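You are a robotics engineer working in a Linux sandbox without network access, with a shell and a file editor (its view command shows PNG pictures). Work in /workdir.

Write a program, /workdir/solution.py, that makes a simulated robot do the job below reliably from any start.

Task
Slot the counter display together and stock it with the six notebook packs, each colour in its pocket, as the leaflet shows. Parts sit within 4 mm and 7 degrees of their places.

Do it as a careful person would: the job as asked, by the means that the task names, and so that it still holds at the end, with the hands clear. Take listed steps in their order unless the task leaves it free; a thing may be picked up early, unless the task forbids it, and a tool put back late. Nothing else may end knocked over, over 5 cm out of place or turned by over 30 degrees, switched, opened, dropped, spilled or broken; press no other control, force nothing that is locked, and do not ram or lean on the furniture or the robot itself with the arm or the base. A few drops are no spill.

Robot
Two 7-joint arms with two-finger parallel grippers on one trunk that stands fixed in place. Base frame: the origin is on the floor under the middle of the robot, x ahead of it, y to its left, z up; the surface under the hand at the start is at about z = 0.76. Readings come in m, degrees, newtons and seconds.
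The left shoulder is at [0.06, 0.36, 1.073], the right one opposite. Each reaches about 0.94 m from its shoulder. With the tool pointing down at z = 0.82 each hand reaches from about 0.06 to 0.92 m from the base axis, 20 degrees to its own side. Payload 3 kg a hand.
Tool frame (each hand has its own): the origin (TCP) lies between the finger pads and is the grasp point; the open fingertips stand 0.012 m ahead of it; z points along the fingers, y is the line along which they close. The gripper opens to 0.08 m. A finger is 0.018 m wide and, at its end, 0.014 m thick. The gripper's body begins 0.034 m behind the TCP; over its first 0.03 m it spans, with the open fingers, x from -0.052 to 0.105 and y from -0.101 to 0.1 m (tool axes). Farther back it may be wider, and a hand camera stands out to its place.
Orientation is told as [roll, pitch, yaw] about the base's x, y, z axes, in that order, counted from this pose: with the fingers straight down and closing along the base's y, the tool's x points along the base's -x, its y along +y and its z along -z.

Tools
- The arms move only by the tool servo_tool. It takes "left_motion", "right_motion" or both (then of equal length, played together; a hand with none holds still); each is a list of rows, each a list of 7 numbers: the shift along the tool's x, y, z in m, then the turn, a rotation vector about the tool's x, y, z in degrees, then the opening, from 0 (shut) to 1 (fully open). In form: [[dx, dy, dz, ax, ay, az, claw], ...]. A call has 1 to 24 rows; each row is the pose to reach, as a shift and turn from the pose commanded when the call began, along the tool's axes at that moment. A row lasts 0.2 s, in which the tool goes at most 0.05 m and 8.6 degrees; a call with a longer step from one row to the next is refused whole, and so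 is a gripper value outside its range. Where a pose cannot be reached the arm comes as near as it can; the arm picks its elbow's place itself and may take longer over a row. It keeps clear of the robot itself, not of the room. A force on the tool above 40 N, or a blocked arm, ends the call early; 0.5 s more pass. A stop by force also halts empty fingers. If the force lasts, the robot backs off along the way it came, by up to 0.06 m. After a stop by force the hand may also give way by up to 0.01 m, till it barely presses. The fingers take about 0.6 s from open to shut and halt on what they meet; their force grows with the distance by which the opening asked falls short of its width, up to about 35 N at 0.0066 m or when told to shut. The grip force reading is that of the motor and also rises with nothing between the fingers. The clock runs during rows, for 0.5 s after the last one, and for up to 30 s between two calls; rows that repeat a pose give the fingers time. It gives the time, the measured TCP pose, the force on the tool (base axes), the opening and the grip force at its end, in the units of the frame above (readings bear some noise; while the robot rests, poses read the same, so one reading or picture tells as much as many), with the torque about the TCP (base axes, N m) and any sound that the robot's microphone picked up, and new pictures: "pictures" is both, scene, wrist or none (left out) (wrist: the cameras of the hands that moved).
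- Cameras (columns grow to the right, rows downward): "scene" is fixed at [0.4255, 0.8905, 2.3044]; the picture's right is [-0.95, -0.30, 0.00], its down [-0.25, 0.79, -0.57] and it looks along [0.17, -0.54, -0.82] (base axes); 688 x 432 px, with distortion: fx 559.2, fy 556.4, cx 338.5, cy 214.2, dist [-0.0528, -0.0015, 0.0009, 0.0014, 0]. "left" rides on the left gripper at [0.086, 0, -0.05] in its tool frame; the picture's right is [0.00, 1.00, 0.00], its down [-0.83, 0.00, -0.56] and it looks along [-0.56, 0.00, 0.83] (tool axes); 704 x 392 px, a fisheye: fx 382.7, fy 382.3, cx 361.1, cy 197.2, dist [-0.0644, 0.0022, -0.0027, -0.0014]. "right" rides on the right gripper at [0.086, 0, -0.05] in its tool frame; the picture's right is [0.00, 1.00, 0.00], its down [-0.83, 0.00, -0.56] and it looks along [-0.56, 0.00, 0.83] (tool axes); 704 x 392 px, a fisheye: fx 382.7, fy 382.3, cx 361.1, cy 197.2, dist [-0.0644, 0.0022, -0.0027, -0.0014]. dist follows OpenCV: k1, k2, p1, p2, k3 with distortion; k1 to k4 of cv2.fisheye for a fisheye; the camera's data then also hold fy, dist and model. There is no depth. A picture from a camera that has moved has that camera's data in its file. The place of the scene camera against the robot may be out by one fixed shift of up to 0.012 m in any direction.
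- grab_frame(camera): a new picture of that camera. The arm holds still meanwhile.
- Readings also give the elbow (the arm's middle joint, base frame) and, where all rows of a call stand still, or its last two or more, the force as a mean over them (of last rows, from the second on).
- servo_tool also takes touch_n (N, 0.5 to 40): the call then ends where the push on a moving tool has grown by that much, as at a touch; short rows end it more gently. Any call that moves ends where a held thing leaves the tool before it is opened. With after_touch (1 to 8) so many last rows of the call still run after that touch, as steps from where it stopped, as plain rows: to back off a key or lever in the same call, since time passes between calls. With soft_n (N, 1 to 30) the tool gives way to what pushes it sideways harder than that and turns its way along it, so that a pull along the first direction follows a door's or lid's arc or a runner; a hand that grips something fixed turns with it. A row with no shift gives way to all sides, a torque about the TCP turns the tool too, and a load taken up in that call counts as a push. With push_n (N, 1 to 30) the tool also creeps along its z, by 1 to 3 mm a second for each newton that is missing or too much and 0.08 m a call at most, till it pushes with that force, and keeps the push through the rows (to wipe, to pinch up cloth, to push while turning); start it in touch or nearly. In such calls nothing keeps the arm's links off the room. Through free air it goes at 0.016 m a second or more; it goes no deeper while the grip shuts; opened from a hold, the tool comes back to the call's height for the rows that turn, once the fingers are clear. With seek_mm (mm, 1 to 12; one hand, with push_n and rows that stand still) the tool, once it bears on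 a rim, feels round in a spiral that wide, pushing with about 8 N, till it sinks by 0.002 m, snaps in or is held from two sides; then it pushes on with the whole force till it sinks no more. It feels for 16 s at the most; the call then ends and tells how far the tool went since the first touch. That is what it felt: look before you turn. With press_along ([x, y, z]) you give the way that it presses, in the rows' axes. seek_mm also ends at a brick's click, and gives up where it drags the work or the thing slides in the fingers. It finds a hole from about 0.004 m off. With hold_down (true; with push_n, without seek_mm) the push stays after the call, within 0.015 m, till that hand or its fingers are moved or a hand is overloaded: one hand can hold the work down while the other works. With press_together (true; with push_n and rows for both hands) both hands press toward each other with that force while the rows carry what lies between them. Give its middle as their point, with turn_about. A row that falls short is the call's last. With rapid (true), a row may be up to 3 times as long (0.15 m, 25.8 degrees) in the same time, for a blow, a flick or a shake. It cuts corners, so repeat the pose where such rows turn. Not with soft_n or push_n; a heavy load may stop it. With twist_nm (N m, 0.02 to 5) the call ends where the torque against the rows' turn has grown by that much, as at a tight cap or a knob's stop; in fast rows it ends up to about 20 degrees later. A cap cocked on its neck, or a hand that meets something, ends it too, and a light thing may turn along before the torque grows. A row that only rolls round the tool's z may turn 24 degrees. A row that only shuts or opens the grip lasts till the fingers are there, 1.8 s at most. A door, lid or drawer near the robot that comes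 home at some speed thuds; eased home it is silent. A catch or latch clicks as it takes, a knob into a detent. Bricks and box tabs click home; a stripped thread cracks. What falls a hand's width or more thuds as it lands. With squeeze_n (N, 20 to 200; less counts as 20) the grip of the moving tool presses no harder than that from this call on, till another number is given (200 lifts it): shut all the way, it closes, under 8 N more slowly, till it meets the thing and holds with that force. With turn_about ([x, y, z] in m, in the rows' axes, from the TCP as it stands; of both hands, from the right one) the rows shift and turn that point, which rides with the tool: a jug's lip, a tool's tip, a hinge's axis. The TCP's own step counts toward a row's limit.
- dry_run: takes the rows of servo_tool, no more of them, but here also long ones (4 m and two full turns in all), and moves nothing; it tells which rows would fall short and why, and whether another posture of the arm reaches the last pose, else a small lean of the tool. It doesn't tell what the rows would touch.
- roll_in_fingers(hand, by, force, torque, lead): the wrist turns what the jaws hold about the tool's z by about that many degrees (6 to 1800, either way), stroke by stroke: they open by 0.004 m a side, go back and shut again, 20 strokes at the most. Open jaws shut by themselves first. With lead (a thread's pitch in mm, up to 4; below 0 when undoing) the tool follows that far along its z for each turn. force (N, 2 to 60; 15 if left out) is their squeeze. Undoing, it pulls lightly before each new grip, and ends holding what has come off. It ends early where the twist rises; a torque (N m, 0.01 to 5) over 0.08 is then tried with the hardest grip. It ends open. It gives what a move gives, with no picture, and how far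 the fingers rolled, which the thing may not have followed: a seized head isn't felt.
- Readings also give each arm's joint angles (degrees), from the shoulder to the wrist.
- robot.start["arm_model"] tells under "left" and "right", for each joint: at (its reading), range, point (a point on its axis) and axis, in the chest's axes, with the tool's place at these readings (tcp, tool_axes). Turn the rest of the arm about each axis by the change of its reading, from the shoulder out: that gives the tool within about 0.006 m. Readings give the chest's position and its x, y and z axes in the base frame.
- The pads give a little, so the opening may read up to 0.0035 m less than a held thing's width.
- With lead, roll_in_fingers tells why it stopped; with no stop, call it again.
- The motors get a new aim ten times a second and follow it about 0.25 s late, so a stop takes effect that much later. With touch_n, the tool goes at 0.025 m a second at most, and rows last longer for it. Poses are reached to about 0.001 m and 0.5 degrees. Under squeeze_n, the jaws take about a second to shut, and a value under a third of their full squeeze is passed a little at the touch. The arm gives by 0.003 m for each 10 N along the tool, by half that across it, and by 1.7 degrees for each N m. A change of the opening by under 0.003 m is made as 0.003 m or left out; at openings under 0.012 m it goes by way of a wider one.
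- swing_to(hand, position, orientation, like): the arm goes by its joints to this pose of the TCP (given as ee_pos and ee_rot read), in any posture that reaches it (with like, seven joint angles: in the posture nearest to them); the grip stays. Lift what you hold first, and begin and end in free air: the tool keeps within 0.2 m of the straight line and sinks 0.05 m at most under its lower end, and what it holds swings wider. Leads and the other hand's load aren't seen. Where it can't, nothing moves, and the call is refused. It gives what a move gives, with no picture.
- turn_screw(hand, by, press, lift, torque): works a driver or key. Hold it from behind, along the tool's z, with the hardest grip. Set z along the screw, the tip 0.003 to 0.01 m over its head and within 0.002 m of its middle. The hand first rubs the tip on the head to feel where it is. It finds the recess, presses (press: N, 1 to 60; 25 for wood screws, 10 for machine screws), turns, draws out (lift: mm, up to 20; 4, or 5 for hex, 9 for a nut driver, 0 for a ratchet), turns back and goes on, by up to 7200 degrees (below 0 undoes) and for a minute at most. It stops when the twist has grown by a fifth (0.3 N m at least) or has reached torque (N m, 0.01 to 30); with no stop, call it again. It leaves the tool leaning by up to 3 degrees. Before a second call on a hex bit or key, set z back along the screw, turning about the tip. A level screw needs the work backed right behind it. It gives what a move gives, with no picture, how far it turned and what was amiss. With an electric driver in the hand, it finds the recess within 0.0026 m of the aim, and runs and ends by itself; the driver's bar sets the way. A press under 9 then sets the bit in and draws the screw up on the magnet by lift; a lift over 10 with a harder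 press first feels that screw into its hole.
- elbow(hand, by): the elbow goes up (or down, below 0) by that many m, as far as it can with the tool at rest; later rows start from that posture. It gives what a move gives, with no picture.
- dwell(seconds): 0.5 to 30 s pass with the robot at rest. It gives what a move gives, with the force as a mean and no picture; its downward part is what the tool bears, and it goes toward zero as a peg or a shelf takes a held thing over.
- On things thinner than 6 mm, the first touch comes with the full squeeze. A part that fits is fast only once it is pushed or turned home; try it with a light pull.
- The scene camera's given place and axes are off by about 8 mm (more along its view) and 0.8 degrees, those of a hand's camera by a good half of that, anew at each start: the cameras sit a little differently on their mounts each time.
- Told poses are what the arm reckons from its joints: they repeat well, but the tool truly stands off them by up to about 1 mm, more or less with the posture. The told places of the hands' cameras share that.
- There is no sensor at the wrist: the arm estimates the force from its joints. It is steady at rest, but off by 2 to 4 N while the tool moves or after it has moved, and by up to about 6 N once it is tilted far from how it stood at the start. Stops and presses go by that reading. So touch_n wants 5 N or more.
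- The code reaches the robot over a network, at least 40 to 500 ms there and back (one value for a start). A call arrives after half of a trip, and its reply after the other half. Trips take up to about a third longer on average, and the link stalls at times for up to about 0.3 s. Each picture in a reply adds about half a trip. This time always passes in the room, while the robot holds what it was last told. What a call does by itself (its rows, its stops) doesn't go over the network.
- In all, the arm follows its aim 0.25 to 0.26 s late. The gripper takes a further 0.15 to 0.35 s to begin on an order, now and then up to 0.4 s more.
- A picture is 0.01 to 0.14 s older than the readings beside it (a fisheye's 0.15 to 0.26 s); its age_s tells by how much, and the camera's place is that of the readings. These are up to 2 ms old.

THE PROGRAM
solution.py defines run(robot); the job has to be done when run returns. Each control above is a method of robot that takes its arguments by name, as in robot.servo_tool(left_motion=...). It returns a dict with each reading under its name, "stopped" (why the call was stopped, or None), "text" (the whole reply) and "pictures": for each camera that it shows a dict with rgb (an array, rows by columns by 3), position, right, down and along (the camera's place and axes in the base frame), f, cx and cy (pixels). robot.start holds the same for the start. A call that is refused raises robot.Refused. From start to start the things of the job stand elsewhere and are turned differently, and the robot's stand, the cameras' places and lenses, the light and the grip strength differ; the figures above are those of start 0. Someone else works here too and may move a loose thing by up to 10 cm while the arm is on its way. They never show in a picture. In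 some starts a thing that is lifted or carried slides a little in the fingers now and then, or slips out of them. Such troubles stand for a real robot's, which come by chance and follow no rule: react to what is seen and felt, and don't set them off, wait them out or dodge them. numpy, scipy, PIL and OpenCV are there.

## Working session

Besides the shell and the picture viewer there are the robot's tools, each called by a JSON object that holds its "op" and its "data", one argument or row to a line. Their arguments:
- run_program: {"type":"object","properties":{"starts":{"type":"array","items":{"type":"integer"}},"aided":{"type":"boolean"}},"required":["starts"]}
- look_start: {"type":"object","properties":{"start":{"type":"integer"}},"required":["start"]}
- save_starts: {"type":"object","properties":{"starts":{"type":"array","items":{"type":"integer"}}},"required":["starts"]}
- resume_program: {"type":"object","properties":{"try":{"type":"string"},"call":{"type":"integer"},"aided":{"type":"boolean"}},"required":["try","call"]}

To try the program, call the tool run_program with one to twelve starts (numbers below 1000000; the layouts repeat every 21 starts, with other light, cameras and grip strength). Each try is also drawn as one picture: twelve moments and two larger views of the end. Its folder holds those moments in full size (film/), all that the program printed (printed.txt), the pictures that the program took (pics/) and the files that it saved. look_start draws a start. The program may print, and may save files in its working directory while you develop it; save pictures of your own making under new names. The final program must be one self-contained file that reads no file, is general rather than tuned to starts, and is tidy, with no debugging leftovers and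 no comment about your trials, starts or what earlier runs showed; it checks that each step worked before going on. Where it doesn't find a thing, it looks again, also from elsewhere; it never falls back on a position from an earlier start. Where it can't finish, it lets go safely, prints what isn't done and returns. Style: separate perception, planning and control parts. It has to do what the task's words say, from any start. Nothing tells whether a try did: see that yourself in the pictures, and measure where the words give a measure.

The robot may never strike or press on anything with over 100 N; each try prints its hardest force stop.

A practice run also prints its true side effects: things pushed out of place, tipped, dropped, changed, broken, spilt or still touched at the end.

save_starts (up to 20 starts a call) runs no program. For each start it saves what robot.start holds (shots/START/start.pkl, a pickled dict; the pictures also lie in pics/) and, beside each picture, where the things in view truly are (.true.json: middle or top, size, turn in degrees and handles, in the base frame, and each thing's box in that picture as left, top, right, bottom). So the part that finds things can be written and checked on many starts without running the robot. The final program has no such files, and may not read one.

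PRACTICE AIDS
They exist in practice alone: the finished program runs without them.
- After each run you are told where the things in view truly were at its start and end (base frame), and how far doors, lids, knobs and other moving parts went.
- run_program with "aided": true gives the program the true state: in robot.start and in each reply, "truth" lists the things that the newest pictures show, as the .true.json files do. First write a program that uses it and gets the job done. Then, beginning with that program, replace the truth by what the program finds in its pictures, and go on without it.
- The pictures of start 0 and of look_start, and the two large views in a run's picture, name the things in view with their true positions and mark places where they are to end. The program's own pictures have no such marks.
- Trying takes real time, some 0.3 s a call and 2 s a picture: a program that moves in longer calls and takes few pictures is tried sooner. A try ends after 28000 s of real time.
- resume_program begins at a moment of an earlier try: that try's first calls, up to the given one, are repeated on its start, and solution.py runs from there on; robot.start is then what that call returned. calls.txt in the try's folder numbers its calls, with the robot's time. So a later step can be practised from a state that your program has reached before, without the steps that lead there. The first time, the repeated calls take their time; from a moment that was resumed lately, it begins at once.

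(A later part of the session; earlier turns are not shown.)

```bash
cd /workdir && cat src/bb_search.py src/bc_table.py
```

```text
# ---- A part that has fallen may lie in any pose. Straight edges that the known things do not
# explain are matched between views, and the part's own edges are laid along them.

FALLEN_FIT = 0.62


class Sketch:
    """The unexplained straight edges of a view, as a pinhole camera in its place would draw them."""

    FOCUS, SIZE, COARSE = 380.0, np.array([920, 480]), 4

    def __init__(self, view, scene, colours):
        self.pose, self.eye = view.pose, view.pose[:3, 3]
        rays = self.rays(np.moveaxis(np.mgrid[:self.SIZE[0], :self.SIZE[1]], 0, -1).swapaxes(0, 1))
        pixels = view.project_local(rays).astype(np.float32)
        image, colour = (cv2.remap(source, pixels[..., 0], pixels[..., 1], cv2.INTER_LINEAR, borderMode=cv2.BORDER_REPLICATE)
                         for source in (view.image, np.max([view.colour_map(name) for name in colours], axis=0)))
        self.colour = cv2.dilate(colour, np.ones((7, 7)))
        coarse = np.s_[self.COARSE // 2::self.COARSE, self.COARSE // 2::self.COARSE]
        self.depth = self.depth_of(rays[coarse], [*scene, TABLE], 0.0)
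        self.depth[~view.shows(pixels[coarse]) | (self.depth_of(rays[coarse], view.hands, 0.003) < 1)] = 0
        self.depth = np.where(self.depth > 0, cv2.dilate(self.depth, np.ones((3, 3))), 0)
        self.depth[[0, -1]], self.depth[:, [0, -1]] = 0, 0
        known = self.draw(np.concatenate([np.zeros((0, 2, 2)), *(
            self.strokes(outline) for outline in outlines([view], scene, scene, 2000))]), 0.9)
        known = np.array([cv2.dilate(layer, np.ones((5, 5))) for layer in known])
        segments = self.detect(image)
        points = segments[:, :1] + np.linspace(0.05, 0.95, 10)[:, None] * np.diff(segments, axis=1)
        fresh = ~self.look_up(known, points, self.bins_of(segments)[:, None]).astype(bool) & (self.depth_at(points) > 0)
        self.segments = segments[fresh.mean(1) > 0.35]
        edges = np.array([spread_out(layer, 2.5) for layer in self.draw(self.segments, 0.75)])
        self.edges = np.array([cv2.subtract(layer, cv2.subtract(cv2.blur(layer, (41, 41)), 45)) for layer in edges])

    def rays(self, pixels):
        flat = (pixels - self.SIZE / 2) / self.FOCUS
        return np.concatenate([flat, np.ones_like(flat[..., :1])], -1).astype(np.float32)

    def pixels(self, local):
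        return local[..., :2] * (np.float32(self.FOCUS) / np.maximum(local[..., 2:], 0.01)) + np.float32(self.SIZE / 2)

    def depth_of(self, rays, bodies, margin):
        ends = apply(self.pose, rays.reshape(-1, 3))
        shares = np.min([free_share(self.eye, ends, body, margin) for body in bodies], axis=0)
        return shares.reshape(rays.shape[:2]).astype(np.float32)

    def look_up(self, image, pixels, *layer):
        at = np.clip(pixels + 0.5, 0, np.array(image.shape[:-3:-1], np.float32) - 1).astype(np.int32)
        return image[(*layer, at[..., 1], at[..., 0])]

    def depth_at(self, pixels):
        return self.look_up(self.depth, pixels / self.COARSE - 0.5)

    def strokes(self, outline):
        """An outline's points as short segments."""
        half = outline.directions @ outline.body.pose[:3, :3].T * Shape.SPACING / 2
        return self.pixels(apply(inverse(self.pose), np.stack([outline.points - half, outline.points + half], 1)))

    @staticmethod
    def bins_of(segments):
        return direction_bins((segments[:, 1] - segments[:, 0])[:, ::-1] * (1, -1))

    def draw(self, segments, spread):
        """Edge maps that show the segments, each in the layers near to its direction."""
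        along = segments[:, 1] - segments[:, 0]
        turns = np.arctan2(-along[:, 0], along[:, 1]) * View.BINS / np.pi
        layers = np.zeros((View.BINS, *self.SIZE[::-1]), np.uint8)
        for index, layer in enumerate(layers):
            chosen = segments[np.abs(wrap(turns - index, View.BINS)) < spread]
            cv2.polylines(layer, list(np.rint(chosen).astype(np.int32)), False, 255)
        return layers

    @staticmethod
    def detect(image):
        """The straight edges of brightness and of colour, the longest first."""
        red, green, blue = cv2.split(image)
        detector = cv2.createLineSegmentDetector(cv2.LSD_REFINE_STD, 0.8, 0.6, 0.8)
        found = [detector.detect(np.clip(channel, 0, 255).astype(np.uint8))[0]
                 for channel in ((red + green + blue) / 3 - 70, 128 + (red - blue) / 2, 128 + (red - green) / 2)]
        segments = np.concatenate([np.zeros((0, 1, 4)), *(part for part in found if part is not None)]).reshape(-1, 2, 2)
        lengths = np.linalg.norm(segments[:, 1] - segments[:, 0], axis=1)
        return segments[np.argsort(-lengths)[:np.sum(lengths > 11)]]

    def evidence(self, local, directions):
        """For points on edges, in the camera's frame: how well each is drawn, and whether it is in sight."""
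        pixels = self.pixels(local)
        normals = local[..., (1, 2)] * directions[..., (2, 0)] - local[..., (2, 0)] * directions[..., (1, 2)]
        drawn = self.look_up(self.edges, pixels, direction_bins(normals)) * np.float32(1 / 255)
        return drawn, (local[..., 2] > 0.05) & (local[..., 2] < self.depth_at(pixels) + 0.006)

    def score(self, edges, poses):
        """For each pose of a shape, how well its edge points are drawn, less the wrong colour beside them."""
        to_camera = (inverse(self.pose) @ poses).astype(np.float32)
        turns, shifts, edges = to_camera[:, :3, :3], to_camera[:, None, :3, 3], edges.astype(np.float32)
        eyes = -(shifts @ turns)[:, 0]
        first, second = (eyes @ edges[:, k].T > (edges[:, k] * edges[:, 0]).sum(1) for k in (2, 4))
        turns = turns.transpose(0, 2, 1)
        drawn, seen = self.evidence(edges[:, 0] @ turns + shifts, edges[:, 1] @ turns)
        inside = edges[:, 0] + edges[:, 3] * np.minimum(0.5, 0.01 / np.linalg.norm(edges[:, 3], axis=1))[:, None]
        wrong = 1 - self.look_up(self.colour, self.pixels(inside @ turns + shifts)) * np.float32(1 / 255)
        return (seen * ((first | second) * (drawn - 0.25) - 0.6 * first * wrong)).mean(1)


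def edges_in_space(sketches, near, most):
    """The straight edges that several sketches agree on, each as its two ends, the clearest first."""
    planes = []
    for sketch in sketches:
        rays = sketch.rays(sketch.segments[:250]) @ sketch.pose[:3, :3].T
        planes.append((sketch.eye, rays, unit(np.cross(rays[:, 0], rays[:, 1]))))
    lines = []
    for (eye_a, rays_a, normals_a), (eye_b, rays_b, normals_b) in itertools.combinations(planes, 2):
        a, b = np.nonzero(np.abs(normals_a @ normals_b.T) < np.cos(np.radians(8)))
        ends = [eye + rays * ((normals @ (other - eye))[:, None, None] / (rays @ normals[..., None] + 1e-12))
                for eye, other, rays, normals in ((eye_a, eye_b, rays_a[a], normals_b[b]),
                                                  (eye_b, eye_a, rays_b[b], normals_a[a]))]
        along = unit(np.cross(normals_a[a], normals_b[b]))
        spans = np.sort([(end @ along[..., None])[..., 0] for end in ends], axis=2)
        shared = np.stack([spans[..., 0].max(0), spans[..., 1].min(0)], 1)
        ends = ends[0][:, :1] + (shared - (ends[0][:, 0] * along).sum(1, keepdims=True))[..., None] * along[:, None]
        length = shared[:, 1] - shared[:, 0]
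        inside = (np.linalg.norm((ends - near)[..., :2], axis=2) < 0.4) & (np.abs(ends[..., 2] - TABLE_Z - 0.165) < 0.17)
        lines.append(ends[inside.all(1) & (length > 0.015) & (length > 0.25 * np.ptp(spans, axis=(0, 2)))])
    lines = np.concatenate(lines)
    points = lines[:, :1] + np.linspace(0.05, 0.95, 8)[:, None] * np.diff(lines, axis=1)
    votes = 0
    for sketch in sketches:
        drawn, seen = sketch.evidence(apply(inverse(sketch.pose), points), np.diff(lines, axis=1) @ sketch.pose[:3, :3])
        votes = votes + ((drawn - 0.25) * seen).mean(1)
    lines = lines[np.argsort(-np.maximum(votes - 0.8, 0) * np.sqrt(np.linalg.norm(lines[:, 1] - lines[:, 0], axis=1)))]
    return distinct_lines(lines, most)


def distinct_lines(lines, most):
    """The first of the lines, leaving out those that run along an earlier one."""
    chosen = []
    while len(lines) and len(chosen) < most:
        chosen.append(lines[0])
        off = np.linalg.norm(np.cross(lines - lines[0, 0], unit(lines[0, 1] - lines[0, 0])), axis=2)
        lines = lines[off.max(1) > 0.0045]
    return chosen


def line_frame(line):
    """A frame in the middle of a line, with its x along it; and the line's length."""
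    start, end = line
    frame = pose((start + end) / 2)
    frame[:3, :3] = Rotation.align_vectors([unit(end - start)], [EX])[0].as_matrix()
    return frame, np.linalg.norm(end - start)


def poses_along(shape, line):
    """The poses in which one of the shape's long edges runs along the line, clear of the table."""
    frame, length = line_frame(line)
    own = np.array(sorted(shape.lines, key=lambda ends: -np.linalg.norm(ends[1] - ends[0])))
    corners, poses = np.c_[shape.corners, np.ones(len(shape.corners))], [np.zeros((0, 4, 4))]
    for edge, own_length in map(line_frame, distinct_lines(own, 8)):
        if own_length > max(length - 0.03, 0.04):
            radius = np.linalg.norm(apply(inverse(edge), shape.corners)[:, 1:], axis=1).max()
            slack = abs(own_length - length) / 2 + 0.004
            slides, rolls = np.meshgrid(np.linspace(-slack, slack, int(slack / 0.004) + 2),
                                        np.linspace(0, 360, int(radius / 0.0013) + 4, endpoint=False))
            steps = step_pose(np.c_[slides.ravel(), np.zeros((slides.size, 2)), rolls.ravel(), np.zeros((slides.size, 2))])
            poses += [frame @ steps @ pose(yaw=yaw) @ inverse(edge) for yaw in (0, 180)]
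    poses = np.concatenate(poses)
    return poses[(poses[:, 2] @ corners.T).min(1) > TABLE_Z - 0.006]


def distinct_poses(shape, poses, scores, most):
    """The best poses, leaving out those that are close to a better one."""
    poses, chosen = poses[np.argsort(-scores)], []
    corners = np.c_[shape.corners, np.ones(len(shape.corners))].T
    while len(poses) and len(chosen) < most:
        chosen.append(poses[0])
        poses = poses[np.abs((poses - poses[0]) @ corners).max((1, 2)) > 0.008]
    return chosen


def likely_poses(sketches, shape, near, most):
    """The poses of the shape that the sketches bear out best."""
    def scores(poses, points):
        edges = shape.edges[np.linspace(0, len(shape.edges) - 1, points).astype(int)]
        return np.concatenate([sum(sketch.score(edges, poses[i:i + 2000]) for sketch in sketches)
                               for i in range(0, len(poses), 2000)])

    def polish(place):
        middle, sway = pose(shape.middle), np.r_[[0.003] * 3, np.degrees(0.006 / np.hypot(*shape.size[[[1, 2, 0], [2, 0, 1]]]))]
        for scale in (1.5, 1, 0.7, 0.4):
            steps = np.vstack([np.zeros(6), scale * sway * random.normal(size=(100, 6)) * (random.random((100, 6)) < 0.5)])
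            poses = place @ middle @ step_pose(steps) @ inverse(middle)
            place = poses[scores(poses, 90).argmax()]
        return place

    random, found = np.random.default_rng(0), []
    for line in edges_in_space(sketches, near, 16):
        poses = poses_along(shape, line)
        if len(poses):
            best = poses[np.argsort(-scores(poses, 28))[:150]]
            found += distinct_poses(shape, best, scores(best, 120), 2)
    for count in (12, most):
        if found:
            poses = np.array([place @ turn for place in found for turn in half_turns(shape)])
            found = [polish(place) for place in distinct_poses(shape, poses, scores(poses, 150), 2 * count)]
            found = distinct_poses(shape, np.array(found), scores(np.array(found), 200), count)
    return found


def colours_of(part):
    if part.kind == "pack":
        return "white", part.name.split()[0]
    return (part.colour, "red") if part.kind in PRINTED else (part.colour,)


def print_shown(views, part, scene):
    """How much redder the part is where its front bears red words than on the rest of its faces."""
    levels = []
    for view in views:
        front = apply(inverse(part.pose), view.pose[:3, 3])[1] < 0
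        face = [[x, (-1 if front else 1) * 0.0021, z * part.shape.size[2]]
                for x in np.linspace(-0.1, 0.1, 40) for z in np.linspace(0.4, 0.65, 6)]
        points = apply(part.pose, face)
        seen = in_sight(view, points, scene, part)
        words = front & (np.array(face)[seen, 0] > PRINTED[part.kind])
        levels.extend(np.where(words, 1, -1) * view.read(view.colour_map("red"), view.project(points[seen])))
    return np.sum(levels) / (len(levels) + 20)


def right_way_round(views, part, scene, last):
    """Of the poses in which the part has the same outline, the one that its print and its last
    pose speak for. A riser has no top or front of its own."""
    place, merits = part.pose, []
    options = [place @ turn for turn in same_outline(part.shape)]
    for part.pose in options:
        along = 2 if part.kind == "post" else 0
        merit = part.pose[:3, along] @ last[:3, along] + (4 if "riser" in part.kind else 0.1) * part.pose[2, 2]
        merits.append(merit + (30 * print_shown(views, part, scene) if part.kind in PRINTED else 0))
    return options[int(np.argmax(merits))]


def find_fallen(views, part, scene, near):
    """Looks for a part in any pose, near that point or in one of its homes. Tells whether it was found."""
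    sketches, fits, last = [Sketch(view, scene, colours_of(part)) for view in views], [], part.pose
    middle = pose(part.shape.middle)
    for part.pose in [*part.homes, *likely_poses(sketches, part.shape, near, 8)]:
        refine(views, [part], scene, [Freedom([part], [0.004] * 3 + [4] * 3, part.pose @ middle)], (5, 3, 2))
        drawn = sum(sketch.score(part.shape.edges, part.pose[None])[0] for sketch in sketches) / len(views)
        room, fit = room_for(part, part.pose, [*scene, TABLE])[0], support(views, [part], scene)
        fits.append((fit + drawn - 50 * max(0, abs(room) - 0.0025), part.pose))
    merit, part.pose = max(fits, key=lambda result: result[0], default=(0, last))
    part.pose = right_way_round(views, part, scene, last) if merit >= FALLEN_FIT else last
    return merit >= FALLEN_FIT


# ---- What the pictures have shown so far

GOOD_FIT = 0.5


def laid_flat(body, others):
    """The body's pose with a face flat on the table, if it is close to that or has nothing to lean on."""
    place, middle = come_to_rest(body.shape, body.pose), pose(body.shape.middle)
    distance, angle = gap_between(place @ middle, body.pose @ middle)
    return place if distance < 0.003 and angle < 4 or room_for(body, body.pose, others)[0] > 0.006 else None


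def fit_leaning(views, rack, scene):
    """Fits a rack by its own edges, and then how each of its parts leans in it."""
    base, found = rack[0], rack[0].pose
    search(views, [base], scene, pose(base.middle), [0.006, 0.006, 0, 0, 0, 1], budget=1000)
    refine(views, [base], scene, [on_table([base])], (2.5, 2))
    move_bodies(rack[1:], base.pose @ inverse(found))
    for part in rack[1:]:
        fits = []
        leaning = [stood_up(part.pose) @ pose(roll=share * MOST_LEAN[base.kind]) for share in (0, -0.5, 0.5, -1, 1)]
        for part.pose in (part.pose, *leaning):
            refine(views, [part], scene, [Freedom([part], [0.0005, 0.0002, 0, 0.5, 0, 0.2], part.pose)], (4, 2))
            fits.append((support(views, [part], scene) + 0.04 * (not fits), part.pose))
        part.pose = max(fits, key=lambda fit: fit[0])[1]


def fit_shifted(views, body, others):
    """A plain block that was moved along its edges still fits by halves where it was."""
    before, fit = body.pose, support(views, [body], others)
    if fit < 0.75:
        shifts = itertools.product((-0.06, 0, 0.06), repeat=2)
        hunt(views, [body], others, [pose((x, y, 0)) @ before for x, y in shifts], 0.03, 12)
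        if support(views, [body], others) < max(fit + 0.12, 0.65) or room_for(body, body.pose, others)[0] < -0.003:
            body.pose = before


class Table:
    """What stands where. A group is a thing on the table, followed by the parts that it holds."""

    def __init__(self):
        self.mounts = {hand: np.eye(4) for hand in HANDS}
        self.slack = 0.002              # how far off the cameras' places may be, even with the mounts
        self.display = loaded("plinth")
        self.racks = [loaded("board rack", BOARD_RACK), loaded("pack rack", PACK_RACK),
                      loaded("post stand", POST_STAND)]
        self.loose, self.lost = [], []

    @property
    def groups(self):
        return [self.display, *self.racks, *self.loose]

    @property
    def racked(self):
        return [body for rack in self.racks for body in rack]

    def scene(self, without=()):
        return [body for group in self.groups for body in group if body not in without]

    def group_of(self, body):
        return next(group for group in self.groups if body in group)

    def remove(self, body):
        self.group_of(body).remove(body)
        self.loose = [group for group in self.loose if group]

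    def lose(self, part):
        if part in self.scene():
            self.remove(part)
        if part not in self.lost:
            self.lost.append(part)

    def read(self, views):
        """Finds the whole kit. Returns the name of something that it could not find, if any."""
        scene = []
        for group in [self.display, *self.racks]:
            find(views, group, scene)
            scene += group
            if support(views, group, scene) < 0.7 * GOOD_FIT:
                return group[0].kind
        self.loose = []
        self.calibrate(views, self.groups)
        wanted = ["low riser", "tall riser"] * 2
        while wanted:
            riser = find_loose(views, set(wanted), self.scene())
            if riser is None:
                return wanted[0]
            wanted.remove(riser.kind)
            self.loose.append([riser])
        self.calibrate(views, self.groups)
        packs = self.racks[1][1:]
        for pack, colour in zip(packs, pack_colours(views, packs, self.scene())):
            pack.name = f"{colour} pack"
        return None

    def calibrate(self, views, groups):
        """Finds how each camera truly sits on its hand, from its views of things of known shape.
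        Tells how well they fit."""
        bodies, mounts = [body for group in groups for body in group], {}
        for hand in HANDS:
            mounts[hand] = Freedom([view for view in views if view.hand == hand], [0.003, 0.003, 0.008] + [0.4] * 3)
            mounts[hand].moved = pose_step(self.mounts[hand])
        for view in views:
            view.pose = view.told @ self.mounts[view.hand]
        refine(views, bodies, self.scene(), [*mounts.values(), *map(on_table, groups), *unsteady(views)],
               (18, 13, 9, 6, 4, 2.5, 2))
        self.mounts = {hand: step_pose(freedom.moved) for hand, freedom in mounts.items()}
        return support(views, bodies, self.scene())

    def confirm(self, views, group, span=0.012, held=()):
        """Looks for a group near where it was. Tells whether it is there."""
        flat = laid_flat(group[0], self.scene(without=group))
        scene, before = [*self.scene(), *held], [body.pose for body in group]
        if flat is not None:
            place_bodies(group, flat)
        search(views, group, scene, pose(group[0].middle), [span, span, 0, 0, 0, 300 * span], budget=1500)
        freedom = on_table(group) if flat is not None else Freedom(group, [0.003, 0.003, 0.001, 1, 1, 3], pose(group[0].middle))
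        refine(views, group, scene, [freedom, *unsteady(views, self.slack, 200 * self.slack)])
        if group[0].kind in MOST_LEAN:
            fit_leaning(views, group, scene)
        if len(group) == 1 and flat is not None:
            fit_shifted(views, group[0], [body for body in scene if body is not group[0]])
        if support(views, group, scene) >= GOOD_FIT:
            return True
        for body, place in zip(group, before):
            body.pose = place
        return False

    def track(self, views, group, start):
        """Looks for a group that was slid, all along its way from the start to where it should be."""
        end = group[0].pose
        distance, angle = gap_between(start, end)
        shares = np.linspace(0, 1, 2 + int(max(distance / 0.035, angle / 14)))
        hunt(views, group, self.scene(without=group), [blend(start, end, share) for share in shares], 0.025, 8)

    def find_again(self, views, group):
        """Looks far and wide for a rack or the display, when it is no longer where it was."""
        before, others = group[0].pose, self.scene(without=group)
        starts = [before @ pose((x, y, 0), yaw) for x, y, yaw in
                  itertools.product((-0.08, 0, 0.08), (-0.08, 0, 0.08), (-30, 0, 30))]
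        for look in (lambda: hunt(views, group, others, starts, 0.04, 15), lambda: find(views, group, others)):
            look()
            if support(views, group, self.scene()) >= GOOD_FIT:
                return True
            place_bodies(group, before)
        return False

    def find_lost(self, views, part, near):
        """Looks for a lost part in any pose, once the things round it are made sure of."""
        for group in self.groups:
            if np.linalg.norm((group[0].middle - near)[:2]) < 0.3:
                self.confirm(views, group, 0.006)
        if not find_fallen(views, part, self.scene(), near):
            return False
        part.snags = []
        part.reversible |= part.kind in BOARD_HEIGHT and part.kind not in PRINTED
        self.lost.remove(part)
        self.loose.append([part])
        self.confirm(views, [part], 0.004)
        return True

    def measure_part(self, views, part, spread, spans):
        """Fits one part on its own, beside the group that it stands in."""
        before = part.pose
        fit = fit_near(views, part, [], self.scene(), before, spans, lambda: [Freedom([part], spread, part.pose)])
        if fit < 0.8 * GOOD_FIT:
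            part.pose = before
        return part.pose is not before

    def measure_racked(self, views, part):
        return self.measure_part(views, part, [0.001, 0.0007, 0, 0.5, 0, 0.5], (0.004, 0, 0, 0, 0, 0))

    def measure_fitted(self, views, part):
        """A post has hardly any play in its hole, but enough to lean."""
        if part.kind == "post":
            return self.measure_part(views, part, [0.0003, 0.0003, 0.0003, 1, 1, 0.5], (0, 0, 0, 3, 3, 0))
        return self.measure_part(views, part, [0.002, 0.001, 0.0005, 1, 0.5, 0.5], (0.003, 0.002, 0, 0, 0, 0))

    def measure_held(self, views, part, tool):
        """Fits a held part and the display at once; the first view is that of the holding hand.
        A post shows too little of its ends to tell how high it is held."""
        frame, ends = pose(tool[:3, 3]), part.kind != "post"
        frame[:3, :3] = Rotation.align_vectors([tool[:3, 1], EZ], [EY, EZ], [100, 1])[0].as_matrix()

        def freedoms():
            return [Freedom([part], [0.001 + 0.002 * ends, 0.0004, 0.003 * ends, 0.1, 3, 0.1], frame),
                    Freedom(self.display, [0.002, 0.002, 0.001, 0.15, 0.15, 0.5], self.display[0].pose),
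                    *unsteady(views[1:], 0.001, 0.3)]

        return any(fit_near(views, part, self.display, [*self.scene(), part], frame,
                            scale * np.array([0.02 * ends, 0, 0.028 * ends, 0, 12, 0]), freedoms) >= 0.8 * GOOD_FIT
                   for scale in (1, 2.5))

    def measure_offered(self, views, part, tool):
        """Fits a part that one hand offers to the other; it may have slid between the pads."""
        return any(fit_near(views, part, [], [*self.scene(), part], tool, scale * np.array([0.015, 0, 0.02, 0, 12, 0]),
                            lambda: [Freedom([part], [0.003, 0.001, 0.003, 1, 3, 1], tool), *unsteady(views[1:], 0.001, 0.3)])
                   >= 0.8 * GOOD_FIT for scale in (1, 2.5))

    def sits(self, part, place):
        """Whether the part is in that place on the plinth."""
        middle = pose(part.shape.middle)
        distance, angle = gap_between(turned_like(part, self.display[0].pose @ place) @ middle, part.pose @ middle)
        return distance < (0.008 if part.kind == "post" else 0.0045) and angle < 6
```

```bash
cd /workdir && sed -n 1,400p src/c_planning.py
```

```text
# ======================================================================================
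# PLANNING
# ======================================================================================

DOWN = np.diag([-1.0, 1.0, -1.0, 1.0])          # the tool with its fingers straight down
SIDE = {"left": 1, "right": -1}
OTHER = {"left": "right", "right": "left"}
SHOULDER = {hand: np.array([0.06, 0.36 * SIDE[hand], 1.073]) for hand in HANDS}
UPPER_ARM, FOREARM, FOREARM_KINK, WRIST_OFFSET, WRIST_TO_TCP = 0.3266, 0.3928, 12.0, 0.088, 0.207
LONGEST_STRETCH, SHORTEST_STRETCH, FARTHEST_ACROSS = 0.711, 0.24, 0.28
TWIST_MIDDLE, TWIST_SPAN = -45.0, 157.0         # of the last joint
MOST_BEND, MOST_ROLL = 135.0, 115.0             # between forearm and tool, and about the forearm
STEEPEST = 67.0                                 # the tool's tilt near to things
STAND_OFF = 0.065                               # of a hand that looks at what it is about to grip
APPROACH = (0, 0.015, 0.03, STAND_OFF)          # where its room is checked on the way in
WAY_IN = 0.008                                  # from fingertips to a part, when they begin to feel their way
HANDS_APART, WRISTS_APART, ARMS_APART = 0.025, 0.2, 0.05
CAMERA_IN_TOOL, CAMERA_DIP = np.array([0.086, 0, -0.05]), 56.0


def tool_pose(position, yaw=0.0, pitch=0.0):
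    return pose(position, yaw, pitch) @ DOWN


def backed_off(tool, distance):
    return tool @ pose((0, 0, -distance))


def dot(first, second):
    return (first * second).sum(-1, keepdims=True)


def tilt_of(tools):
    """How far the fingers point away from straight down."""
    return np.degrees(np.arccos(np.clip(-tools[..., 2, 2], -1, 1)))


class Wrist:
    """How an arm with its elbow up holds the tool, or each of several tools."""

    def __init__(self, hand, tools):
        axis = tools[..., :3, 2]
        forearm = flange = tools[..., :3, 3] - WRIST_TO_TCP * axis - SHOULDER[hand]
        for _ in range(2):
            out = unit(forearm - dot(forearm, axis) * axis)
            centre = flange - WRIST_OFFSET * out
            length = np.sqrt(dot(centre, centre))
            cosine = (length ** 2 + FOREARM ** 2 - UPPER_ARM ** 2) / (2 * length * FOREARM)
            droop = np.arccos(np.clip(cosine, -1, 1)) + np.radians(FOREARM_KINK)
            under = unit(centre * centre[..., 2:] / length ** 2 - EZ)
            forearm = centre / length * np.cos(droop) + under * np.sin(droop)
        twist = np.degrees(np.arctan2(-dot(out, tools[..., :3, 1]), -dot(out, tools[..., :3, 0])))[..., 0]
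        self.stretch, self.twist = length[..., 0], wrap(SIDE[hand] * twist - TWIST_MIDDLE)
        self.bend = np.degrees(np.arccos(np.clip(dot(forearm, axis)[..., 0], -1, 1)))
        self.roll = np.degrees(np.arccos(np.clip(dot(unit(np.cross(forearm, axis)), unit(np.cross(EZ, centre)))[..., 0], -1, 1)))
        self.forearm, inward = np.zeros(tools.shape), SIDE[hand] * np.cross(axis, out)
        self.forearm[..., :3, :] = np.stack([np.cross(inward, forearm), inward, forearm, centre + SHOULDER[hand]], -1)
        self.forearm[..., 3, 3] = 1


def reaches(hand, tools):
    wrist = Wrist(hand, tools)
    easy = (tilt_of(tools) < 25) | (wrist.roll <= np.minimum(4 * wrist.bend - 20, MOST_ROLL)) & (wrist.bend <= MOST_BEND)
    return (easy & (SHORTEST_STRETCH <= wrist.stretch) & (wrist.stretch <= LONGEST_STRETCH)
            & (np.abs(wrist.twist) <= TWIST_SPAN) & (-SIDE[hand] * tools[..., 1, 3] <= FARTHEST_ACROSS))


def within_reach(hand, tool):
    """The pose, drawn toward the shoulder as far as the arm's length demands."""
    for _ in range(6):
        excess = Wrist(hand, tool).stretch - LONGEST_STRETCH
        if excess <= 0:
            break
        tool = pose(unit((SHOULDER[hand] - tool[:3, 3]) * (1, 1, 0)) * (excess + 0.0003)) @ tool
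    return tool


def leg(hand, start, end, step=0.04, turn=7.5):
    """Poses along a straight line, with the tool turning the way round that the wrist can go."""
    def coordinates(tool):
        tilt = unit(np.cross(-EZ, tool[:3, 2])) * tilt_of(tool)
        out = tool[:3, 3] - SHOULDER[hand]
        middle = np.degrees(np.arctan2(out[1], out[0])) + TWIST_MIDDLE * SIDE[hand]
        yaw = yaw_of(step_pose([0, 0, 0, *-tilt]) @ tool @ DOWN)
        return np.r_[tool[:3, 3], tilt[:2], middle + wrap(yaw - middle)]

    first, change = coordinates(start), coordinates(end) - coordinates(start)
    if gap_between(start, end)[1] < 10:
        change[5] = wrap(change[5])
    count = int(max(np.linalg.norm(change[:3]) / step, np.linalg.norm(change[3:]) / turn)) + 1
    return [step_pose([*values[:5], 0]) @ pose(yaw=values[5]) @ DOWN
            for values in (first + change * (i + 1) / count for i in range(count))]


def box_gaps(first, second, poses):
    """For each pose of the first boxes in the frame of the second, a lower bound of their
    distance, from the axes that may separate them. Boxes come as (lows, highs)."""
    turns = poses[:, :3, :3]
    own, eye = turns.transpose(0, 2, 1), np.broadcast_to(np.eye(3), turns.shape)
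    mixed = np.cross(eye[:, :, None], own[:, None] + (1e-7, 2e-7, 3e-7)).reshape(-1, 9, 3)
    axes = np.concatenate([eye, own, unit(mixed)], axis=1)
    middles = (first[0] + first[1]) / 2 @ own + poses[:, None, :3, 3]
    at_first = axes @ middles.transpose(0, 2, 1)
    half_first = np.abs(axes @ turns) @ (first[1] - first[0]).T / 2
    at_second, half_second = axes @ (second[0] + second[1]).T / 2, np.abs(axes) @ (second[1] - second[0]).T / 2
    gaps = np.abs(at_first[..., None] - at_second[:, :, None]) - half_first[..., None] - half_second[:, :, None]
    return gaps.max(1).min((1, 2))


def clearance(movers, poses, scene, most=0.06):
    """For each pose, the room between the scene and the bodies that ride in that pose's frame."""
    poses = np.reshape(poses, (-1, 4, 4))
    room = np.full(len(poses), most)
    for mover, body in itertools.product(movers, scene):
        relative = inverse(body.pose) @ poses @ mover.pose
        middles = relative[:, :3, :3] @ mover.shape.middle + relative[:, :3, 3]
        outside = np.maximum(np.abs(middles - body.shape.middle) - body.shape.size / 2, 0)
        near = np.linalg.norm(outside, axis=1) - np.linalg.norm(mover.shape.size) / 2 < room
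        if near.any():
            gaps = box_gaps((mover.shape.lows, mover.shape.highs), (body.shape.lows, body.shape.highs),
                            relative[near])
            room[near] = np.minimum(room[near], gaps)
    return room


def arm_room(hand, tools, scene):
    """The room that the forearm has, with the tool in each of these poses."""
    return clearance([Body("forearm", np.eye(4), LOWER_ARM)], Wrist(hand, np.array(tools)).forearm, scene, 0.02)


def arms_apart(*tools):
    """The room between the two arms, for each pair of poses of the left tool and the right one."""
    links = [((Body("forearm", np.eye(4), LOWER_ARM), Wrist(hand, poses).forearm), (Body("palm", np.eye(4), PALM), poses))
             for hand, poses in zip(HANDS, tools)]
    return np.min([clearance([left], np.linalg.inv(at_right) @ at_left, [right], 0.1)
                   for (left, at_left), (right, at_right) in itertools.product(*links)], axis=0)


def room_for(body, places, scene, most=0.06):
    """The room that a body would have in each of these places."""
    return clearance([Body(body.kind, np.eye(4), body.shape)], places, scene, most)


def hand_movers(opening, hold=None):
    """The bodies that ride with a tool: the hand, and what it holds."""
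    movers = hand_bodies(np.eye(4), opening)
    return movers + [Body(hold.part.kind, inverse(hold.grip))] if hold else movers


def route(hand, start, goal, movers, scene):
    """Up, across and down, at the lowest height that leaves enough room. Returns the poses and that room."""
    floor, scene = max(start[2, 3], goal[2, 3]), [*scene, TABLE]
    at_start, at_goal = clearance(movers, [start, goal], scene)
    wanted, best = min(0.04, 0.9 * at_goal), None
    for height in np.arange(floor, max(1.33, floor + 0.01), 0.02):
        corners = [start, *(within_reach(hand, raised(end, height - end[2, 3])) for end in (start, goal)), goal]
        pairs = list(zip(corners, corners[1:]))
        up, across, down = (clearance(movers, leg(hand, *pair, 0.012, 4), scene).min() for pair in pairs)
        up -= min(at_start, 0)
        room = min(across, wanted) + 3 * min(up, down, 0)
        if best is None or room > best[0] + 0.002:
            best = room, min(across, up, down), pairs
        if room >= wanted or across >= wanted and up < 0:
            break
    _, room, pairs = best
    path = [tool for pair in pairs if max(gap_between(*pair)) > 1e-4 for tool in leg(hand, *pair)]
    return [within_reach(hand, tool) for tool in path[:-1]] + [goal], room


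def way_out(part, tool, movers, scene):
    """The shift that lifts a gripped part from among the things round it."""
    axes = [axis * np.sign(axis[2]) for axis in part.pose[:3, :3].T]
    ways = [way for way in (*axes, EZ, -tool[:3, 2]) if way[2] > 0.5]

    def room_along(start, way):
        path = [pose(way * lift) @ start for lift in np.arange(0.006, 0.12, 0.008)]
        return np.minimum(clearance(movers, path, scene), 0.001).mean()

    way = max(ways, key=lambda way: room_along(tool, way) + 0.0005 * way[2])
    lifts = np.arange(0.035, 0.13, 0.015)
    return way * next((lift for lift in lifts if room_along(pose(way * lift) @ tool, EZ) > 0), lifts[-1])


def lift_for(movers, tool, scene, room):
    """How far the tool has to be raised till its bodies have that much room."""
    lifts = np.arange(0, 0.3, 0.001)
    enough = clearance(movers, [raised(tool, lift) for lift in lifts], scene, room + 0.001) >= room
    return lifts[np.argmax(enough)]


class Grasp:
    """A way to take a part: the hand, the tool's pose in the part's frame, the width between
    the fingers and how far they reach down the part's sides; once it is chosen, also the part."""

    def __init__(self, hand, grip, width, depth, cost):
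        self.hand, self.grip, self.width, self.depth, self.cost = hand, grip, width, depth, cost
        self.part, self.first_grip = None, grip

    @property
    def gape(self):
        """How far the fingers open round the part."""
        return min(FULL_OPENING, self.width + (0.006 if self.width == PACK_THICKNESS else 0.011))

    @property
    def flat_grip(self):
        """The grip as the pads allow it: the part lies flat between them, and can only slide and turn there."""
        return self.first_grip @ step_pose(pose_step(inverse(self.first_grip) @ self.grip) * (1, 0, 1, 0, 1, 0))

    def changed(self, **values):
        grasp = copy.copy(self)
        vars(grasp).update(values)
        return grasp


def both_ways(*values):
    return sorted({sign * value for value in values for sign in (-1, 1)})


# The plain grips on an upright part: places along its top edge, depths of the fingertips under
# that edge, and turns of the tool about its closing line. Deep grips bear a part that slides a little.
PLAIN_GRIPS = {
    "panel": ((NOTCH_AT[-1],), (0.04, 0.032, 0.024), (0,)),
    **dict.fromkeys([*BOARD_HEIGHT, "header"],
                    (both_ways(0, 0.035, 0.05, 0.058, 0.068), (0.04, 0.032, 0.024, 0.018, 0.013), (0,))),
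    "low riser": (both_ways(0, 0.015, 0.03), (0.024, 0.013), both_ways(0, 20)),
    "tall riser": (both_ways(0, 0.015, 0.03), (0.04, 0.026, 0.013), both_ways(0, 20)),
    "pack": (both_ways(0, 0.012, 0.024, 0.034), (0.036, 0.027, 0.0175), both_ways(0, 15, 30)),
    "post": (both_ways(0, 0.007), (0.04, 0.024), both_ways(*range(0, 70, 6))),
}


def grasps_along(shape, frame, width, alongs, depths, pitches):
    """The grasps over one side of a part. The frame's z points out of that side, its y is the closing line."""
    found = []
    for along, depth, pitch, yaw in itertools.product(alongs, depths, pitches, (0, 180)):
        grip = frame @ tool_pose((along, 0, FINGER_TIP - depth)) @ pose(pitch=pitch, yaw=yaw)
        sight = inverse(grip) @ pose(shape.middle)
        poor_view = sight[0, 3] > 0.002
        lever = np.linalg.norm(np.cross(grip[:3, 3] - shape.middle, frame[:3, 2]))
        found.append(Grasp(None, grip, width, depth, 20 * lever - 100 * depth + abs(pitch) / 20 + 2 * poor_view))
    rooms = clearance(hand_movers(found[0].gape), [grasp.grip for grasp in found], [Body("part", np.eye(4), shape)])
    return [grasp.changed(hand=hand) for grasp, room in zip(found, rooms) if room > 0.0003 for hand in HANDS]


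@functools.cache
def plain_grasps(kind):
    shape = SHAPES[kind]
    return grasps_along(shape, pose(shape.size * EZ), PACK_THICKNESS if kind == "pack" else shape.size[1], *PLAIN_GRIPS[kind])


def pinches(kind):
    """The blocks of a part that fit between the fingers, each with the axis along which they close."""
    shape = SHAPES[kind]
    low, high = shape.lows.min(0), shape.highs.max(0)
    if kind == "pack":
        return [(shape.lows[1] * (1, 1, 0), shape.highs[1], 1)]
    found = [(low, high, axis) for axis in range(3) if shape.size[axis] < FULL_OPENING - 0.004]
    if kind == "panel":
        found.append((low, np.array([2 * NOTCH_AT[0] - low[0], high[1], BOARD_HEIGHT["price board"] + SLOT_DEPTH]), 2))
    return found


def side_frames(low, high, closing):
    """The four sides of a block round its closing line: each one's frame, its length, and the depth under it."""
    size, axes = high - low, np.eye(3)
    for out in (sign * axes[axis] for axis in range(3) if axis != closing for sign in (1, -1)):
        frame = pose((low + high + out * size) / 2)
        frame[:3, :3] = np.transpose([np.cross(axes[closing], out), axes[closing], out])
        yield frame, np.abs(frame[:3, 0]) @ size, np.abs(out) @ size


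@functools.cache
def all_grasps(kind):
    """The grasps for a part that lies in any pose."""
    shape, found = SHAPES[kind], []
    for low, high, closing in pinches(kind):
        for frame, length, room in side_frames(low, high, closing):
            span = max(0.0, length / 2 - 0.012)
            alongs = np.linspace(-span, span, 1 + 2 * round(span / 0.024))
            depths = (0.002, 0.008) if room <= PLATE else [d for d in (0.012, 0.024, 0.038) if d < room + 0.011]
            pitches = both_ways(0, 15, 30) if room <= PLATE else both_ways(0, 20, 40, 60)
            found += grasps_along(shape, frame, round((high - low)[closing], 4), alongs, depths, pitches)
    on_part = [np.any(np.all((shape.lows - 0.003 < point) & (point < shape.highs + 0.003), axis=1))
               for point in (apply(grasp.grip, (0, 0, FINGER_TIP - min(grasp.depth / 2, 0.009))) for grasp in found)]
    found = list(itertools.compress(found, on_part))
    return plain_grasps(kind) + [grasp.changed(cost=grasp.cost + 1.5 + 3 * (abs(grasp.grip[2, 1]) > 0.5)) for grasp in found]


def hold_for(part, grasp):
    """The opening to ask for and the hardest squeeze: the risers are light cartons."""
    if "riser" in part.kind:
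        return grasp.width - 0.004, 20
    return 0.0, 24 if grasp.width == PACK_THICKNESS else 200


def in_reach(options, place):
    """The grasps with which their hands can come to the part there, hold it and lift it a little."""
    found = []
    for hand in HANDS:
        own = [grasp for grasp in options if grasp.hand == hand]
        tools = place @ np.reshape([grasp.grip for grasp in own], (-1, 4, 4))
        outside = tools @ step_pose(np.outer([-grasp.depth - WAY_IN for grasp in own], np.eye(6)[2]))
        able = (reaches(hand, tools) & reaches(hand, raised(tools, 0.035)) & reaches(hand, outside)
                & (tilt_of(tools) <= STEEPEST))
        strain = 3 * np.maximum(Wrist(hand, tools).stretch - 0.5, 0) + np.maximum(tilt_of(tools) - 30, 0) / 15
        found += [own[i].changed(cost=own[i].cost + strain[i]) for i in np.flatnonzero(able)]
    return found


def with_room(options, place, scene, backs=(0,), least=0.0015, ample=0.0075):
    """The grasps whose hands have room there, and on the last stretch of their way in; the best first."""
    for back in backs:
        found = []
        for gape in {grasp.gape for grasp in options}:
            own = [grasp for grasp in options if grasp.gape == gape]
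            tools = backed_off(place @ np.array([grasp.grip for grasp in own]), back)
            rooms = clearance(hand_movers(gape if back < STAND_OFF else FULL_OPENING), tools, scene, ample)
            found += [grasp.changed(cost=grasp.cost + (back == 0) * 200 * (ample - room))
                      for grasp, room in zip(own, rooms) if room >= least]
        options = found
    return sorted(options, key=lambda grasp: grasp.cost)


def usable(options, place, scene, backs=(0,), least=0.0015):
    """The grasps for which hand and forearm have reach and room with the part at that place."""
    found = []
    options = with_room(in_reach(options, place), place, [*scene, TABLE], backs, least, least + 0.006)
    for hand in HANDS:
        own = [grasp for grasp in options if grasp.hand == hand]
        if own:
            tools = place @ np.array([grasp.grip for grasp in own])
            rooms = [arm_room(hand, backed_off(tools, back), [*scene, TABLE]) for back in {0, max(backs)}]
            found += itertools.compress(own, np.min(rooms, axis=0) >= 0.005)
    return sorted(found, key=lambda grasp: grasp.cost)


def ways_to_take(part, options, scene, least=0.0015):
    """The grasps with which the part can be taken where it is; those that have snagged come last.
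    A board that leans toward the part gives way to the fingers."""
    def snags(grasp):
        return sum(np.abs(grasp.grip - grip).max() < 0.4 and gap_between(grasp.grip, grip)[0] < 0.02 for grip in part.snags)

    leaning = [body for body in scene if body is not part and body.shape.size[1] == PLATE and leans(body)]
    firm = [body for body in scene if body is not part and body not in leaning]
    firm += [Body(body.kind, stood_up(body.pose)) for body in leaning]
    options = usable(options, as_gripped(part), firm, APPROACH, least)
    options = with_room(options, as_gripped(part), leaning, least=-0.006, ample=least)
    return sorted((grasp.changed(part=part, cost=grasp.cost + 2.5 * snags(grasp)) for grasp in options), key=cost_of)


class Goal:
    """Where a part is to go: its poses there, the things round it, and from how high it may be let go."""

    def __init__(self, part, place, scene, drop=0.0):
        self.places, self.drop = [place @ turn for turn in turns_of(part)], drop
        self.scene = [body for body in scene if body is not part]

    def ways(self, options, least=0.0015, backs=(0,)):
        """The grasps that suit the goal, each with the pose that it gives the part; the best first."""
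        found = [(grasp, place) for place in self.places
                 for grasp in usable(options, raised(place, self.drop), self.scene, backs, least)]
        return sorted(found, key=lambda way: way[0].cost)


def plan_grasp(part, scene, goal=None, least=0.0015):
    """The best plain grasp that has reach and room both where the part is and at its goal."""
    options = ways_to_take(part, plain_grasps(part.kind), scene, least)
    if goal is not None:
        options = [grasp for grasp, _ in goal.ways(options)]
    return options[0] if options else None


def cost_of(grasp):
    return np.inf if grasp is None else grasp.cost


def plan_pick(part, scene, goal):
    """A grasp for a part in any pose: one that suits the goal, or else one that leads to such a grasp
    by way of the table or of the other hand."""
    grasp = plan_grasp(part, scene, goal)
    if grasp is not None and not part.snags:
        return grasp
    options, others = ways_to_take(part, all_grasps(part.kind), scene), [body for body in scene if body is not part]
    direct = next((grasp for grasp, _ in goal.ways(options)), None)
    options = [grasp for grasp in options if grasp.cost + 6 < cost_of(direct)]
    if not options:
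        return direct
    takers = [grasp for grasp, _ in goal.ways(all_grasps(part.kind))]
    givers = options[:6] + options[6::1 + len(options) // 30]
    stops = [] if direct else plan_stops(part, goal, others)
    ways = itertools.chain((grasp for stop in stops for grasp, _ in stop.ways(options)),
                           (giver for giver in givers if any(meetings(giver, takers, others))),
                           (giver for giver in givers[:12] if any(relays(giver, takers, others))))
    return next(ways, direct)


def plan_stops(part, goal, scene):
    """The ways to stand a riser or a pack on the table for a new grip: first those from which it can
```

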